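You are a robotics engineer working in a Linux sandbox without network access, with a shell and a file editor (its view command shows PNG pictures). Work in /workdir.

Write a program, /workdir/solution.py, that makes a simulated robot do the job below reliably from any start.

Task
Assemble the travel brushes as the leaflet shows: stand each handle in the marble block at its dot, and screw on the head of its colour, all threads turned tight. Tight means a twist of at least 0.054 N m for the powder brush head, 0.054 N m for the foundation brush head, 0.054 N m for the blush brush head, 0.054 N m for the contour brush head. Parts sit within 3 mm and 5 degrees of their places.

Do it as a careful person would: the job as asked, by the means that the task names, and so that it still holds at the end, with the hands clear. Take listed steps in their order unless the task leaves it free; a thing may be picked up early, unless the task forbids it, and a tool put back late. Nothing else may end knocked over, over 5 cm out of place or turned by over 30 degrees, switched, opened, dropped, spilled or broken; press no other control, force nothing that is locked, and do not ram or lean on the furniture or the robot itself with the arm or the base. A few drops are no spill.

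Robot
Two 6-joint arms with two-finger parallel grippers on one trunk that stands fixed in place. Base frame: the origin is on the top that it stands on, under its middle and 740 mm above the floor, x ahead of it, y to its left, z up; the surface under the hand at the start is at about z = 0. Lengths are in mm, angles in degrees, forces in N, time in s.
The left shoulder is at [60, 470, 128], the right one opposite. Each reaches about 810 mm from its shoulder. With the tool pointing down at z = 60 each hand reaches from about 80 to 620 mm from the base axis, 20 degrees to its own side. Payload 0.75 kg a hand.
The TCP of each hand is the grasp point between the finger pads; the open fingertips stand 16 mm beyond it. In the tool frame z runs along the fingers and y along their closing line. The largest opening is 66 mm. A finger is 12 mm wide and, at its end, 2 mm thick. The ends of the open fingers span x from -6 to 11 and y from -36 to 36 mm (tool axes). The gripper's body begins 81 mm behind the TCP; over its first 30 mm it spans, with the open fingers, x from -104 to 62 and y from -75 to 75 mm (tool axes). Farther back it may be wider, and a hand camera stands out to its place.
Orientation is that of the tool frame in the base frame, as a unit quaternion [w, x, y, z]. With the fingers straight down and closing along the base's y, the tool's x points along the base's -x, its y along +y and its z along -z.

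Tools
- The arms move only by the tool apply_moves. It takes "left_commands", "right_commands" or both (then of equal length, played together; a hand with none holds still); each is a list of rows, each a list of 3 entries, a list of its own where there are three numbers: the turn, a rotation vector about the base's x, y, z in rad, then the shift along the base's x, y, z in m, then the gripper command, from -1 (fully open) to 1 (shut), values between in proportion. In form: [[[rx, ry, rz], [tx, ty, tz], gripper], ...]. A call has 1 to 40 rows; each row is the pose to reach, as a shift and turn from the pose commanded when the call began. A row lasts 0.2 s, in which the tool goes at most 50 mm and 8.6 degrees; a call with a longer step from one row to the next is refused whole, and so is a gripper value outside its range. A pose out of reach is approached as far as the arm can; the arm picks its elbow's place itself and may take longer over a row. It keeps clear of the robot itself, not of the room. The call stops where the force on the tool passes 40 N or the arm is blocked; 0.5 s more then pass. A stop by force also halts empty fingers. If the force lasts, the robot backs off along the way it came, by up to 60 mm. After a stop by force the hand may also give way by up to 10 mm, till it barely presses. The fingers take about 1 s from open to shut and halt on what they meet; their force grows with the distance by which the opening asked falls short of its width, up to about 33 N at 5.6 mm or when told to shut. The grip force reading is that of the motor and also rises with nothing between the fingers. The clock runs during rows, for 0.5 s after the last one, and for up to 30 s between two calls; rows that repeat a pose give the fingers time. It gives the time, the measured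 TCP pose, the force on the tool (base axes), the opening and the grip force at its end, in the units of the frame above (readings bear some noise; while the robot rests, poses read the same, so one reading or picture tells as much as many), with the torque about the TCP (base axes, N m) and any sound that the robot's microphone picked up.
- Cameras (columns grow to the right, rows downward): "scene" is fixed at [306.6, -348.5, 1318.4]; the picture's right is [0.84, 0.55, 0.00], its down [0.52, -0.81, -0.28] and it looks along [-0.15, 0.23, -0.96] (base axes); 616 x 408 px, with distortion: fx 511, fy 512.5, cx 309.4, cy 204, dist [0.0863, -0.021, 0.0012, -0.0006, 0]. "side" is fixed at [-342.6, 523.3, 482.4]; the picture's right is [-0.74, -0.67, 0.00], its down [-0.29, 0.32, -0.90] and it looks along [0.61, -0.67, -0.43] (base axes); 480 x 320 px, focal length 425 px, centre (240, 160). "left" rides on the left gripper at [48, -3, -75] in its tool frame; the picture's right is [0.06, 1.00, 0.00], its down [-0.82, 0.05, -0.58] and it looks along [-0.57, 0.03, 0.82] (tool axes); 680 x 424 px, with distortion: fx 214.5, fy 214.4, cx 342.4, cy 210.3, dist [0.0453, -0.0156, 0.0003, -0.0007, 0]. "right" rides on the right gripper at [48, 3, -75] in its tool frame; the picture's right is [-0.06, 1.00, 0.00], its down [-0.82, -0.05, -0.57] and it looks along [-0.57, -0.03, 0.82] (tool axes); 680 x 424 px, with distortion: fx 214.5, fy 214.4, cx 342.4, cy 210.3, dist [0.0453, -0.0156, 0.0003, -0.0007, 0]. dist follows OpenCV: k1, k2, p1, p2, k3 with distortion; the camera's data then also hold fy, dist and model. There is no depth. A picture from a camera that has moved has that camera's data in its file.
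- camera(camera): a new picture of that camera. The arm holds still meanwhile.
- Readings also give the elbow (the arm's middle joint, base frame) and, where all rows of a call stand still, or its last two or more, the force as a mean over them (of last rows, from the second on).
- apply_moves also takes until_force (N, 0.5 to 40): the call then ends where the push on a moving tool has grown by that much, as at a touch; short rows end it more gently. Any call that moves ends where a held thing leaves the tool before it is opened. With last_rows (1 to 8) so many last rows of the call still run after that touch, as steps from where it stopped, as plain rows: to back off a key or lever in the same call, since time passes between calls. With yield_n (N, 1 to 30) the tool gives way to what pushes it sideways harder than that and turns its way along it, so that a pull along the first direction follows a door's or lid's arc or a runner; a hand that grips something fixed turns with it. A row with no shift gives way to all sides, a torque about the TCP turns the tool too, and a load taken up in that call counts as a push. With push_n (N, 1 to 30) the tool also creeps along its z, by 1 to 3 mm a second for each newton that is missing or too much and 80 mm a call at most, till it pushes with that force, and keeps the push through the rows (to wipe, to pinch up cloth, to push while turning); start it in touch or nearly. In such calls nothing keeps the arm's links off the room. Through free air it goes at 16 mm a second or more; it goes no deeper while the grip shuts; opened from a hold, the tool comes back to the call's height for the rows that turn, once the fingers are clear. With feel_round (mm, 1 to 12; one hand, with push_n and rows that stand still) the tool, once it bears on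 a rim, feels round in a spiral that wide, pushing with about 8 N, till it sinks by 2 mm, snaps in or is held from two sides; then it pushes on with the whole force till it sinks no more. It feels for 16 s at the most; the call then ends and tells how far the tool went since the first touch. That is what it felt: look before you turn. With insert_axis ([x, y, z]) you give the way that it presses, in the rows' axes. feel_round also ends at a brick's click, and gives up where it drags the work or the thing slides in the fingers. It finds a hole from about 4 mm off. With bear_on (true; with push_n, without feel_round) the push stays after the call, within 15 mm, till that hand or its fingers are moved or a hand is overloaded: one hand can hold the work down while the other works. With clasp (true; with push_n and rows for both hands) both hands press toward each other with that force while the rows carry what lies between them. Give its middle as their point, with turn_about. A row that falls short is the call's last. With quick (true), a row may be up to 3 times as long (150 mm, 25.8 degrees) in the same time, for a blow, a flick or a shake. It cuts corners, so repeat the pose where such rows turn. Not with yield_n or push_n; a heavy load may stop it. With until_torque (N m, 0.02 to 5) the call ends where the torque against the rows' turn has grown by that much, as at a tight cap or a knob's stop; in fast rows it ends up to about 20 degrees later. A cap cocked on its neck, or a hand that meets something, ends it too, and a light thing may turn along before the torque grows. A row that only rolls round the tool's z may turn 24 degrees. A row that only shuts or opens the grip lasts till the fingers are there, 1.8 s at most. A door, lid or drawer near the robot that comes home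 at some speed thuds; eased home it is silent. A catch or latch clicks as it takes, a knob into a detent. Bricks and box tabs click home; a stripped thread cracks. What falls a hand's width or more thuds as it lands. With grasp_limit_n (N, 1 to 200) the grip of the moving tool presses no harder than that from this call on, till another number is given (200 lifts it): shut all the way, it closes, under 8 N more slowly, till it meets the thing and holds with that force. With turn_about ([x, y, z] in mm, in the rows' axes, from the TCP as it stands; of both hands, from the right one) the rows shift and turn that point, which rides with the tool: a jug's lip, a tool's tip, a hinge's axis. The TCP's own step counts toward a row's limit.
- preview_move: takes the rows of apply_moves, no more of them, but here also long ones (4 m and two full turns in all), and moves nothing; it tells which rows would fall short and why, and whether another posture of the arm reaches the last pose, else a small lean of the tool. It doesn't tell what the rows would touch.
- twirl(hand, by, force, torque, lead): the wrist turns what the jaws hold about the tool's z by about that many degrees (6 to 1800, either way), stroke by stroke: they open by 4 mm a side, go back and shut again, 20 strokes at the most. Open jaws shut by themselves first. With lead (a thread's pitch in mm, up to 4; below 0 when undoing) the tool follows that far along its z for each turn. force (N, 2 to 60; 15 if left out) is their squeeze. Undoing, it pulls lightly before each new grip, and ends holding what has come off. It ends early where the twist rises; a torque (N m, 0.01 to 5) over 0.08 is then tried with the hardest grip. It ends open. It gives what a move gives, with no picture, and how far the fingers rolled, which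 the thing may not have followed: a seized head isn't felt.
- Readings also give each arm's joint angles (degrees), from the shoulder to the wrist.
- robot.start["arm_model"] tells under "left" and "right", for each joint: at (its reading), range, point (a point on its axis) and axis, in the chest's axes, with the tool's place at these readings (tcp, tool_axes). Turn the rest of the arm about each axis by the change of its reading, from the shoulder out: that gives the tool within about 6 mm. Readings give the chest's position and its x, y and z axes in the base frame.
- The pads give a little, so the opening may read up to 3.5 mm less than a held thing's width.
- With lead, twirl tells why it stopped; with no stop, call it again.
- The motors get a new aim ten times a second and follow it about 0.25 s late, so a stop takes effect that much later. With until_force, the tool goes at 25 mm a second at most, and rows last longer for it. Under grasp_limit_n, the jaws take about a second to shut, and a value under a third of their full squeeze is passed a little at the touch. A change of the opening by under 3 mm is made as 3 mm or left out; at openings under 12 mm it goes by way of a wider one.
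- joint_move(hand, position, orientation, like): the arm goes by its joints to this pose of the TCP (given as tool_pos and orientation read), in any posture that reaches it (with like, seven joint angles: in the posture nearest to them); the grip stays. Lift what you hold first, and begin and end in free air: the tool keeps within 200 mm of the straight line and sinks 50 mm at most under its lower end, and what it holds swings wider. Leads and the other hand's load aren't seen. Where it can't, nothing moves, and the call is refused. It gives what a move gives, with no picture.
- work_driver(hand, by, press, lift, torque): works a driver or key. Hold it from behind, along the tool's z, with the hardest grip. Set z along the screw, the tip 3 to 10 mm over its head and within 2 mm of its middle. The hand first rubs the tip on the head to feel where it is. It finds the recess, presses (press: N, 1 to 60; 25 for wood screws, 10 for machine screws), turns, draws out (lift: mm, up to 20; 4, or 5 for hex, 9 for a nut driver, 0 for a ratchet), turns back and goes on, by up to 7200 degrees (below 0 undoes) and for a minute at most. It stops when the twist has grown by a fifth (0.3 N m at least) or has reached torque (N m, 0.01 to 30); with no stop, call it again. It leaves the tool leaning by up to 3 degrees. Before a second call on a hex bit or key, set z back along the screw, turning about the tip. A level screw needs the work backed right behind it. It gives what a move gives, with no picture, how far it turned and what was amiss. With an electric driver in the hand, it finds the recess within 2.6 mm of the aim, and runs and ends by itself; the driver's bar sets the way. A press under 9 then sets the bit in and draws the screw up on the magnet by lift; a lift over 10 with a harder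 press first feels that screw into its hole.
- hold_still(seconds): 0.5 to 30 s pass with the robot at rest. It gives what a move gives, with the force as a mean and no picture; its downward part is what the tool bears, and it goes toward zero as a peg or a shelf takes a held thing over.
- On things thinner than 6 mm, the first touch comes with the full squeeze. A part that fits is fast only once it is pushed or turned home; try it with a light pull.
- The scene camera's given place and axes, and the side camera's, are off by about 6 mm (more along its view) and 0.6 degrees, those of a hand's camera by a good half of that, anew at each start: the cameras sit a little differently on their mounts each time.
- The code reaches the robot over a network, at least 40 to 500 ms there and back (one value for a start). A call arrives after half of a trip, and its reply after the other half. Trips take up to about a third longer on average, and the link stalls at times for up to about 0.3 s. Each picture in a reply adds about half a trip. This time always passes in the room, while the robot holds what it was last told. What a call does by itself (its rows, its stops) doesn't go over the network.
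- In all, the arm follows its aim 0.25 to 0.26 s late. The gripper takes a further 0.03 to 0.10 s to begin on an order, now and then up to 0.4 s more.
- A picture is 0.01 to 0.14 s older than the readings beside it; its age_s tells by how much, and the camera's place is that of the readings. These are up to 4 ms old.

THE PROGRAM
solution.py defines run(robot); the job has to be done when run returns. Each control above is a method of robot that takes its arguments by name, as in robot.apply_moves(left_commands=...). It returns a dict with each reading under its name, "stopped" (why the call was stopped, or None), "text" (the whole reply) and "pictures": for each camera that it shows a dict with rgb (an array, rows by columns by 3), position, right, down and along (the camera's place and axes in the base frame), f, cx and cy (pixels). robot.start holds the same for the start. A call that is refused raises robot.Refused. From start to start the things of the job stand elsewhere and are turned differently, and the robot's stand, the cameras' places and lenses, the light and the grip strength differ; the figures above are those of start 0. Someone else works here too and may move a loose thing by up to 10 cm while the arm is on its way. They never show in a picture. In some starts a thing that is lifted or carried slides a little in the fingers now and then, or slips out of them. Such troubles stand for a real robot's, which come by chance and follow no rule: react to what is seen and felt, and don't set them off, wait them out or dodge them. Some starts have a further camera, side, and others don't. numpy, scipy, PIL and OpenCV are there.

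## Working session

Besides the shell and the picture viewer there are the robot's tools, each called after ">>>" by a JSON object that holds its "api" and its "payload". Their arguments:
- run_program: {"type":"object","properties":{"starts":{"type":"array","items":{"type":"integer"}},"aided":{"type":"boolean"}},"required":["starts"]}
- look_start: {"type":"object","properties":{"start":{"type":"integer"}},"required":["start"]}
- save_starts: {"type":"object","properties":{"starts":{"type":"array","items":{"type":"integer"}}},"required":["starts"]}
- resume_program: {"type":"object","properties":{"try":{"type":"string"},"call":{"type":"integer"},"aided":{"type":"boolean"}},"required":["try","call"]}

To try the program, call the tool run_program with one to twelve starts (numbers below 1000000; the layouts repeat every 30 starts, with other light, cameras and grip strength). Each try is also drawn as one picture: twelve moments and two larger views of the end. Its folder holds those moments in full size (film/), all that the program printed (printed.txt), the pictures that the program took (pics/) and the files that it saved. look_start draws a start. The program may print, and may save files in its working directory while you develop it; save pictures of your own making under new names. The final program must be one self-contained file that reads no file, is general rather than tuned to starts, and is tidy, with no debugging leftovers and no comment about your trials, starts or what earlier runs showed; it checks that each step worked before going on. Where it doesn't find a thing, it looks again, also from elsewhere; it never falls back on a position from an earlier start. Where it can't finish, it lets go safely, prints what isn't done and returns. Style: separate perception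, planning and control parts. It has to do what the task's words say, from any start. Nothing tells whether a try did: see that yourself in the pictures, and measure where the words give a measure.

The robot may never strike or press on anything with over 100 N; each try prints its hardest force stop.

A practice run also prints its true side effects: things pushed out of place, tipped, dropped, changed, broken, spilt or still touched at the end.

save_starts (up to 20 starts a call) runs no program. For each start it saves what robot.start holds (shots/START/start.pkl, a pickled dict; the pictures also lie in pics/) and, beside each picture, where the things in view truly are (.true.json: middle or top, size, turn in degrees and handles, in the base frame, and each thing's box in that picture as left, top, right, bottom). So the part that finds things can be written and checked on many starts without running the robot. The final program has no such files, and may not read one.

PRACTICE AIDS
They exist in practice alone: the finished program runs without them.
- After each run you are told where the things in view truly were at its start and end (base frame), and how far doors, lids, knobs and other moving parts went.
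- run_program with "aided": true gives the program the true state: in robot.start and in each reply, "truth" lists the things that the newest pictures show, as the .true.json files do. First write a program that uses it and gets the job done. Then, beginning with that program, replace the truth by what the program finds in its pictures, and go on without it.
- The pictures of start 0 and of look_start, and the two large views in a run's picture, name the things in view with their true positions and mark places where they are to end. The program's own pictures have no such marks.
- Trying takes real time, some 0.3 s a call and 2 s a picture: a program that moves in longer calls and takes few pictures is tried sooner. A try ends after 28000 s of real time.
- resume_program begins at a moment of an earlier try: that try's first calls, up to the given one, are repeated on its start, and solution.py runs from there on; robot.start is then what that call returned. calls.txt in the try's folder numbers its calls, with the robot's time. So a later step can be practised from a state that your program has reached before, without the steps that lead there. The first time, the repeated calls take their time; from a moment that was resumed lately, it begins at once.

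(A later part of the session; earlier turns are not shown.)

>>> {"api": "run_program", "payload": {"starts": [56,57,59,37,43,50,58,51], "aided": true}}

```text
start 56: the program ran to its end; ended at 388 s after 190 calls; force stops 0; side effects: br black is still touched; picture: runs/030_start56/film.png
truly, at the start (base frame, mm): marble block middle [205.0, -41.0, 18.0], turned -32.0 degrees; pink brush handle middle [246.0, 190.0, 19.0], turned -91.0 degrees; teal brush handle middle [248.0, 280.0, 19.0], turned -91.0 degrees; black brush handle middle [245.0, 145.0, 19.0], turned -91.0 degrees; purple brush handle middle [247.0, 235.0, 19.0], turned -91.0 degrees; powder brush head middle [301.0, -305.0, 33.0], turned -92.0 degrees; foundation brush head middle [233.0, -224.0, 30.0], turned -92.0 degrees; blush brush head middle [303.0, -225.0, 29.0], turned -92.0 degrees; contour brush head middle [231.0, -303.0, 26.0], turned -92.0 degrees; leaflet middle [495.0, -176.0, 133.0], turned -92.0 degrees; handle tray middle [248.0, 212.0, 6.0], turned -91.0 degrees; brush head tray middle [267.0, -264.0, 6.0], turned -92.0 degrees; lilac pyjama shorts middle [289.0, 474.0, 34.0], its own corners (two of the hem, then the upper outer ends) [[279.0, 428.0, 1.0], [408.0, 437.0, 1.0], [407.0, 541.0, 5.0], [259.0, 567.0, 2.0]], the middle of its top edge [365.0, 494.0, 1.0], 18% lying open
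truly, at the end (base frame, mm): marble block middle [205.0, -41.0, 18.0], turned -32.0 degrees; pink brush handle middle [126.0, 9.0, 51.0], turned 149.0 degrees; teal brush handle middle [179.0, -24.0, 51.0], turned 149.0 degrees; black brush handle middle [240.0, -106.0, 238.0], turned 179.0 degrees; purple brush handle middle [284.0, -90.0, 51.0], turned 148.0 degrees; powder brush head middle [301.0, -305.0, 33.0], turned -92.0 degrees; foundation brush head middle [233.0, -224.0, 30.0], turned -92.0 degrees; blush brush head middle [303.0, -225.0, 29.0], turned -92.0 degrees; contour brush head middle [231.0, -303.0, 26.0], turned -92.0 degrees; brush head tray middle [267.0, -264.0, 6.0], turned -92.0 degrees; leaflet middle [495.0, -176.0, 133.0], turned -92.0 degrees; handle tray middle [248.0, 212.0, 6.0], turned -91.0 degrees

start 57: the program ran to its end; ended at 953 s after 562 calls; force stops 0; side effects: none; picture: runs/030_start57/film.png
truly, at the start (base frame, mm): marble block middle [246.0, -48.0, 18.0], turned -91.0 degrees; pink brush handle middle [237.0, 183.0, 19.0], turned -85.0 degrees; teal brush handle middle [229.0, 273.0, 19.0], turned -85.0 degrees; black brush handle middle [241.0, 138.0, 19.0], turned -85.0 degrees; purple brush handle middle [233.0, 228.0, 19.0], turned -85.0 degrees; powder brush head middle [284.0, -372.0, 33.0], turned -101.0 degrees; foundation brush head middle [230.0, -280.0, 30.0], turned -101.0 degrees; blush brush head middle [298.0, -293.0, 29.0], turned -101.0 degrees; contour brush head middle [215.0, -359.0, 26.0], turned -101.0 degrees; brush head tray middle [257.0, -326.0, 6.0], turned -101.0 degrees; leaflet middle [534.0, -75.0, 133.0], turned -97.0 degrees; handle tray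 middle [237.0, 206.0, 6.0], turned -85.0 degrees
truly, at the end (base frame, mm): marble block middle [246.0, -48.0, 18.0], turned -91.0 degrees; pink brush handle middle [248.0, 45.0, 51.0], turned 86.0 degrees; teal brush handle middle [247.0, -17.0, 51.0], turned 87.0 degrees; black brush handle middle [246.0, -79.0, 51.0], turned 86.0 degrees; purple brush handle middle [245.0, -141.0, 51.0], turned 88.0 degrees; powder brush head middle [248.0, 45.0, 115.0], turned 27.0 degrees; foundation brush head middle [247.0, -17.0, 112.0], turned -157.0 degrees; blush brush head middle [246.0, -79.0, 111.0], turned -127.0 degrees; contour brush head middle [245.0, -141.0, 108.0], turned -131.0 degrees; lilac pyjama shorts middle [289.0, 474.0, 34.0], its own corners (two of the hem, then the upper outer ends) [[279.0, 428.0, 1.0], [408.0, 437.0, 1.0], [407.0, 541.0, 5.0], [259.0, 567.0, 2.0]], the middle of its top edge [365.0, 494.0, 1.0], 18% lying open; brush head tray middle [255.0, -328.0, 6.0], turned -101.0 degrees; handle tray middle [237.0, 206.0, 6.0], turned -85.0 degrees; leaflet middle [534.0, -75.0, 133.0], turned -97.0 degrees
All four brushes are assembled.

start 59: the program ran to its end; ended at 1025 s after 549 calls; force stops 0; side effects: none; picture: runs/030_start59/film.png
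truly, at the start (base frame, mm): marble block middle [259.0, -40.0, 18.0], turned -95.0 degrees; pink brush handle middle [220.0, 184.0, 19.0], turned -99.0 degrees; teal brush handle middle [233.0, 273.0, 19.0], turned -99.0 degrees; black brush handle middle [213.0, 139.0, 19.0], turned -99.0 degrees; purple brush handle middle [226.0, 228.0, 19.0], turned -99.0 degrees; powder brush head middle [299.0, -345.0, 33.0], turned -85.0 degrees; foundation brush head middle [222.0, -272.0, 30.0], turned -85.0 degrees; blush brush head middle [292.0, -266.0, 29.0], turned -85.0 degrees; contour brush head middle [229.0, -351.0, 26.0], turned -85.0 degrees; leaflet middle [540.0, -89.0, 133.0], turned -91.0 degrees; brush head tray middle [260.0, -309.0, 6.0], turned -85.0 degrees; handle tray middle [225.0, 206.0, 6.0], turned -99.0 degrees; lilac pyjama shorts middle [289.0, 474.0, 34.0], its own corners (two of the hem, then the upper outer ends) [[279.0, 428.0, 1.0], [408.0, 437.0, 1.0], [407.0, 541.0, 5.0], [259.0, 567.0, 2.0]], the middle of its top edge [365.0, 494.0, 1.0], 18% lying open
truly, at the end (base frame, mm): marble block middle [259.0, -40.0, 18.0], turned -95.0 degrees; pink brush handle middle [268.0, 52.0, 51.0], turned 83.0 degrees; teal brush handle middle [262.0, -9.0, 51.0], turned 83.0 degrees; black brush handle middle [257.0, -71.0, 51.0], turned 82.0 degrees; purple brush handle middle [251.0, -133.0, 51.0], turned 83.0 degrees; powder brush head middle [268.0, 52.0, 115.0], turned 42.0 degrees; foundation brush head middle [262.0, -9.0, 112.0], turned -153.0 degrees; blush brush head middle [257.0, -71.0, 111.0], turned -124.0 degrees; contour brush head middle [251.0, -133.0, 108.0], turned -123.0 degrees; lilac pyjama shorts middle [289.0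, 474.0, 34.0], its own corners (two of the hem, then the upper outer ends) [[279.0, 428.0, 1.0], [408.0, 437.0, 1.0], [407.0, 541.0, 5.0], [259.0, 567.0, 2.0]], the middle of its top edge [365.0, 494.0, 1.0], 18% lying open; brush head tray middle [258.0, -310.0, 6.0], turned -85.0 degrees; handle tray middle [225.0, 206.0, 6.0], turned -99.0 degrees; leaflet middle [540.0, -89.0, 133.0], turned -91.0 degrees
All four brushes are assembled.

start 37: the program ran to its end; ended at 947 s after 526 calls; force stops 0; side effects: none; picture: runs/030_start37/film.png
truly, at the start (base frame, mm): marble block middle [227.0, -28.0, 18.0], turned -174.0 degrees; pink brush handle middle [209.0, 185.0, 19.0], turned -86.0 degrees; teal brush handle middle [203.0, 275.0, 19.0], turned -86.0 degrees; black brush handle middle [212.0, 140.0, 19.0], turned -86.0 degrees; purple brush handle middle [206.0, 230.0, 19.0], turned -86.0 degrees; powder brush head middle [296.0, -328.0, 33.0], turned -94.0 degrees; foundation brush head middle [232.0, -244.0, 30.0], turned -94.0 degrees; blush brush head middle [301.0, -248.0, 29.0], turned -94.0 degrees; contour brush head middle [226.0, -324.0, 26.0], turned -94.0 degrees; leaflet middle [504.0, -28.0, 133.0], turned -101.0 degrees; brush head tray middle [264.0, -286.0, 6.0], turned -94.0 degrees; handle tray middle [209.0, 207.0, 6.0], turned -86.0 degrees; lilac pyjama shorts middle [289.0, 474.0, 34.0], its own corners (two of the hem, then the upper outer ends) [[279.0, 428.0, 1.0], [408.0, 437.0, 1.0], [407.0, 541.0, 5.0], [259.0, 567.0, 2.0]], the middle of its top edge [365.0, 494.0, 1.0], 18% lying open
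truly, at the end (base frame, mm): marble block middle [227.0, -28.0, 18.0], turned -174.0 degrees; pink brush handle middle [319.0, -17.0, 51.0], turned -176.0 degrees; teal brush handle middle [258.0, -24.0, 51.0], turned 4.0 degrees; black brush handle middle [196.0, -31.0, 51.0], turned 5.0 degrees; purple brush handle middle [134.0, -38.0, 51.0], turned -176.0 degrees; powder brush head middle [319.0, -17.0, 115.0], turned 160.0 degrees; foundation brush head middle [258.0, -24.0, 112.0], turned 118.0 degrees; blush brush head middle [196.0, -31.0, 111.0], turned 151.0 degrees; contour brush head middle [134.0, -38.0, 108.0], turned -28.0 degrees; lilac pyjama shorts middle [289.0, 474.0, 34.0], its own corners (two of the hem, then the upper outer ends) [[279.0, 428.0, 1.0], [408.0, 437.0, 1.0], [407.0, 541.0, 5.0], [259.0, 567.0, 2.0]], the middle of its top edge [365.0, 494.0, 1.0], 18% lying open; brush head tray middle [263.0, -287.0, 6.0], turned -94.0 degrees; handle tray middle [209.0, 207.0, 6.0], turned -86.0 degrees; leaflet middle [504.0, -28.0, 133.0], turned -101.0 degrees
Trouble: no arm can take the black handle where it is.
All four brushes are assembled.

start 43: the program ran to its end; ended at 97 s after 48 calls; force stops 0; side effects: br teal is still touched; picture: runs/030_start43/film.png
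truly, at the start (base frame, mm): marble block middle [272.0, 22.0, 18.0], turned 171.0 degrees; pink brush handle middle [299.0, 282.0, 19.0], turned -94.0 degrees; teal brush handle middle [305.0, 372.0, 19.0], turned -94.0 degrees; black brush handle middle [296.0, 237.0, 19.0], turned -94.0 degrees; purple brush handle middle [302.0, 327.0, 19.0], turned -94.0 degrees; powder brush head middle [348.0, -188.0, 33.0], turned -87.0 degrees; foundation brush head middle [275.0, -111.0, 30.0], turned -87.0 degrees; blush brush head middle [345.0, -108.0, 29.0], turned -87.0 degrees; contour brush head middle [278.0, -191.0, 26.0], turned -87.0 degrees; leaflet middle [517.0, 20.0, 133.0], turned -87.0 degrees; brush head tray middle [312.0, -150.0, 6.0], turned -87.0 degrees; handle tray middle [302.0, 304.0, 6.0], turned -94.0 degrees
truly, at the end (base frame, mm): marble block middle [272.0, 22.0, 18.0], turned 171.0 degrees; pink brush handle middle [299.0, 282.0, 19.0], turned -94.0 degrees; teal brush handle middle [236.0, -114.0, 236.0], turned 179.0 degrees; black brush handle middle [296.0, 237.0, 19.0], turned -94.0 degrees; purple brush handle middle [302.0, 327.0, 19.0], turned -94.0 degrees; powder brush head middle [348.0, -188.0, 33.0], turned -87.0 degrees; foundation brush head middle [275.0, -111.0, 30.0], turned -87.0 degrees; blush brush head middle [345.0, -108.0, 29.0], turned -87.0 degrees; contour brush head middle [278.0, -191.0, 26.0], turned -87.0 degrees; brush head tray middle [312.0, -150.0, 6.0], turned -87.0 degrees; leaflet middle [517.0, 20.0, 133.0], turned -87.0 degrees; handle tray middle [302.0, 304.0, 6.0], turned -94.0 degrees

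start 50: the program ran to its end; ended at 986 s after 557 calls; force stops 0; side effects: none; picture: runs/030_start50/film.png
truly, at the start (base frame, mm): marble block middle [209.0, -31.0, 18.0], turned 16.0 degrees; pink brush handle middle [197.0, 183.0, 19.0], turned -121.0 degrees; teal brush handle middle [243.0, 260.0, 19.0], turned -121.0 degrees; black brush handle middle [173.0, 144.0, 19.0], turned -121.0 degrees; purple brush handle middle [220.0, 221.0, 19.0], turned -121.0 degrees; powder brush head middle [291.0, -310.0, 33.0], turned -83.0 degrees; foundation brush head middle [211.0, -240.0, 30.0], turned -83.0 degrees; blush brush head middle [280.0, -231.0, 29.0], turned -83.0 degrees; contour brush head middle [221.0, -319.0, 26.0], turned -83.0 degrees; leaflet middle [476.0, -81.0, 133.0], turned -98.0 degrees; brush head tray middle [251.0, -275.0, 6.0], turned -83.0 degrees; handle tray middle [210.0, 201.0, 6.0], turned -121.0 degrees; lilac pyjama shorts middle [289.0, 474.0, 34.0], its own corners (two of the hem, then the upper outer ends) [[279.0, 428.0, 1.0], [408.0, 437.0, 1.0], [407.0, 541.0, 5.0], [259.0, 567.0, 2.0]], the middle of its top edge [365.0, 494.0, 1.0], 18% lying open
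truly, at the end (base frame, mm): marble block middle [209.0, -31.0, 18.0], turned 16.0 degrees; pink brush handle middle [120.0, -56.0, 51.0], turned -167.0 degrees; teal brush handle middle [179.0, -39.0, 51.0], turned -165.0 degrees; black brush handle middle [239.0, -22.0, 51.0], turned -167.0 degrees; purple brush handle middle [299.0, -5.0, 51.0], turned -167.0 degrees; powder brush head middle [120.0, -56.0, 115.0], turned -10.0 degrees; foundation brush head middle [179.0, -39.0, 112.0], turned -54.0 degrees; blush brush head middle [239.0, -22.0, 111.0], turned -42.0 degrees; contour brush head middle [299.0, -5.0, 108.0], turned -11.0 degrees; lilac pyjama shorts middle [289.0, 474.0, 34.0], its own corners (two of the hem, then the upper outer ends) [[279.0, 428.0, 1.0], [408.0, 437.0, 1.0], [407.0, 541.0, 5.0], [259.0, 567.0, 2.0]], the middle of its top edge [365.0, 494.0, 1.0], 18% lying open; brush head tray middle [249.0, -278.0, 6.0], turned -83.0 degrees; handle tray middle [210.0, 201.0, 6.0], turned -121.0 degrees; leaflet middle [476.0, -81.0, 133.0], turned -98.0 degrees
All four brushes are assembled.

start 58: the program ran to its end; ended at 239 s after 124 calls; force stops 0; side effects: br pink is still touched; picture: runs/030_start58/film.png
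truly, at the start (base frame, mm): marble block middle [205.0, 106.0, 18.0], turned 4.0 degrees; pink brush handle middle [235.0, 294.0, 19.0], turned -88.0 degrees; teal brush handle middle [231.0, 384.0, 19.0], turned -88.0 degrees; black brush handle middle [237.0, 249.0, 19.0], turned -88.0 degrees; purple brush handle middle [233.0, 339.0, 19.0], turned -88.0 degrees; powder brush head middle [295.0, -245.0, 33.0], turned -85.0 degrees; foundation brush head middle [218.0, -171.0, 30.0], turned -85.0 degrees; blush brush head middle [288.0, -165.0, 29.0], turned -85.0 degrees; contour brush head middle [225.0, -251.0, 26.0], turned -85.0 degrees; brush head tray middle [257.0, -208.0, 6.0], turned -85.0 degrees; leaflet middle [549.0, 83.0, 133.0], turned -92.0 degrees; handle tray middle [235.0, 317.0, 6.0], turned -88.0 degrees; lilac pyjama shorts middle [289.0, 574.0, 34.0], its own corners (two of the hem, then the upper outer ends) [[279.0, 528.0, 1.0], [408.0, 537.0, 1.0], [407.0, 642.0, 5.0], [259.0, 667.0, 2.0]], the middle of its top edge [365.0, 594.0, 1.0], 18% lying open
truly, at the end (base frame, mm): marble block middle [205.0, 106.0, 18.0], turned 4.0 degrees; pink brush handle middle [228.0, -96.0, 241.0], turned 179.0 degrees; teal brush handle middle [174.0, 104.0, 51.0], turned -176.0 degrees; black brush handle middle [237.0, 249.0, 19.0], turned -88.0 degrees; purple brush handle middle [233.0, 339.0, 19.0], turned -88.0 degrees; powder brush head middle [295.0, -245.0, 33.0], turned -85.0 degrees; foundation brush head middle [218.0, -171.0, 30.0], turned -85.0 degrees; blush brush head middle [288.0, -165.0, 29.0], turned -85.0 degrees; contour brush head middle [225.0, -251.0, 26.0], turned -85.0 degrees; brush head tray middle [257.0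, -208.0, 6.0], turned -85.0 degrees; leaflet middle [549.0, 83.0, 133.0], turned -92.0 degrees; handle tray middle [235.0, 317.0, 6.0], turned -88.0 degrees

start 51: the program ran to its end; ended at 369 s after 202 calls; force stops 0; side effects: br black is still touched; picture: runs/030_start51/film.png
truly, at the start (base frame, mm): marble block middle [229.0, -47.0, 18.0], turned -92.0 degrees; pink brush handle middle [215.0, 194.0, 19.0], turned -91.0 degrees; teal brush handle middle [217.0, 284.0, 19.0], turned -91.0 degrees; black brush handle middle [214.0, 149.0, 19.0], turned -91.0 degrees; purple brush handle middle [216.0, 239.0, 19.0], turned -91.0 degrees; powder brush head middle [294.0, -315.0, 33.0], turned -90.0 degrees; foundation brush head middle [225.0, -234.0, 30.0], turned -90.0 degrees; blush brush head middle [295.0, -235.0, 29.0], turned -90.0 degrees; contour brush head middle [224.0, -314.0, 26.0], turned -90.0 degrees; brush head tray middle [259.0, -275.0, 6.0], turned -90.0 degrees; handle tray middle [217.0, 217.0, 6.0], turned -91.0 degrees; leaflet middle [541.0, -12.0, 133.0], turned -100.0 degrees; lilac pyjama shorts middle [289.0, 474.0, 34.0], its own corners (two of the hem, then the upper outer ends) [[279.0, 428.0, 1.0], [408.0, 437.0, 1.0], [407.0, 541.0, 5.0], [259.0, 567.0, 2.0]], the middle of its top edge [365.0, 494.0, 1.0], 18% lying open
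truly, at the end (base frame, mm): marble block middle [230.0, -47.0, 18.0], turned -92.0 degrees; pink brush handle middle [232.0, 45.0, 51.0], turned 88.0 degrees; teal brush handle middle [231.0, -16.0, 51.0], turned 88.0 degrees; black brush handle middle [245.0, -89.0, 242.0], turned -179.0 degrees; purple brush handle middle [226.0, -141.0, 51.0], turned 88.0 degrees; powder brush head middle [294.0, -315.0, 33.0], turned -90.0 degrees; foundation brush head middle [225.0, -234.0, 30.0], turned -90.0 degrees; blush brush head middle [295.0, -235.0, 29.0], turned -90.0 degrees; contour brush head middle [224.0, -314.0, 26.0], turned -90.0 degrees; handle tray middle [217.0, 217.0, 6.0], turned -91.0 degrees; brush head tray middle [259.0, -275.0, 6.0], turned -90.0 degrees; leaflet middle [541.0, -12.0, 133.0], turned -100.0 degrees
```

```bash
cd /workdir; ls runs | tail -15; for s in 56 43 58 51; do echo == $s; tail -12 runs/030_start$s/log.txt; done
```

```text
029_start49
029_start51
029_start52
029_start53
029_start54
029_start55
029_start58
030_start37
030_start43
030_start50
030_start51
030_start56
030_start57
030_start58
030_start59
== 56
                                            ~~~~~~~~~~^^^^^^^^^^^^^^^
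  File "solution.py", line 2422, in fetch
    hand_over(self.holder(part), self.holder(part).other)
    ~~~~~~~~~^^^^^^^^^^^^^^^^^^^^^^^^^^^^^^^^^^^^^^^^^^^^
  File "solution.py", line 2094, in hand_over
    see_held(giver, giver.look())
    ~~~~~~~~^^^^^^^^^^^^^^^^^^^^^
  File "solution.py", line 1868, in see_held
    note("SWUNG" * (swung.edges > sighting.edges + 0.12 + 0.015 * slide) or "unswung", sighting.edges, swung.edges, slide)  #DEV
         ~~~~~~~~^~~~~~~~~~~~~~~~~~~~~~~~~~~~~~~~~~~~~~~~~~~~~~~~~~~~~~~
TypeError: can't multiply sequence by non-int of type 'numpy.bool'

== 43
                                            ~~~~~~~~~~^^^^^^^^^^^^^^^
  File "solution.py", line 2422, in fetch
    hand_over(self.holder(part), self.holder(part).other)
    ~~~~~~~~~^^^^^^^^^^^^^^^^^^^^^^^^^^^^^^^^^^^^^^^^^^^^
  File "solution.py", line 2094, in hand_over
    see_held(giver, giver.look())
    ~~~~~~~~^^^^^^^^^^^^^^^^^^^^^
  File "solution.py", line 1868, in see_held
    note("SWUNG" * (swung.edges > sighting.edges + 0.12 + 0.015 * slide) or "unswung", sighting.edges, swung.edges, slide)  #DEV
         ~~~~~~~~^~~~~~~~~~~~~~~~~~~~~~~~~~~~~~~~~~~~~~~~~~~~~~~~~~~~~~~
TypeError: can't multiply sequence by non-int of type 'numpy.bool'

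== 58
                                            ~~~~~~~~~~^^^^^^^^^^^^^^^
  File "solution.py", line 2422, in fetch
    hand_over(self.holder(part), self.holder(part).other)
    ~~~~~~~~~^^^^^^^^^^^^^^^^^^^^^^^^^^^^^^^^^^^^^^^^^^^^
  File "solution.py", line 2107, in hand_over
    see_held(taker, taker.look())
    ~~~~~~~~^^^^^^^^^^^^^^^^^^^^^
  File "solution.py", line 1868, in see_held
    note("SWUNG" * (swung.edges > sighting.edges + 0.12 + 0.015 * slide) or "unswung", sighting.edges, swung.edges, slide)  #DEV
         ~~~~~~~~^~~~~~~~~~~~~~~~~~~~~~~~~~~~~~~~~~~~~~~~~~~~~~~~~~~~~~~
TypeError: can't multiply sequence by non-int of type 'numpy.bool'

== 51
                                            ~~~~~~~~~~^^^^^^^^^^^^^^^
  File "solution.py", line 2422, in fetch
    hand_over(self.holder(part), self.holder(part).other)
    ~~~~~~~~~^^^^^^^^^^^^^^^^^^^^^^^^^^^^^^^^^^^^^^^^^^^^
  File "solution.py", line 2107, in hand_over
    see_held(taker, taker.look())
    ~~~~~~~~^^^^^^^^^^^^^^^^^^^^^
  File "solution.py", line 1868, in see_held
    note("SWUNG" * (swung.edges > sighting.edges + 0.12 + 0.015 * slide) or "unswung", sighting.edges, swung.edges, slide)  #DEV
         ~~~~~~~~^~~~~~~~~~~~~~~~~~~~~~~~~~~~~~~~~~~~~~~~~~~~~~~~~~~~~~~
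TypeError: can't multiply sequence by non-int of type 'numpy.bool'
```

```bash
cd /workdir; wc -l src/*
```

```text
   105 src/a_geometry.py
    37 src/a_zdev.py
   142 src/c_parts.py
   220 src/d_views.py
   197 src/f_parts.py
   131 src/f_zblock.py
    44 src/g_table.py
   100 src/h_calibration.py
    99 src/h_tracking.py
    65 src/i_kinematics.py
   205 src/j_planning.py
   107 src/k_grips.py
   112 src/l_places.py
   234 src/m_arm.py
   192 src/n_look.py
   104 src/o_take.py
   243 src/p_place.py
   154 src/q_job.py
  2491 total
```

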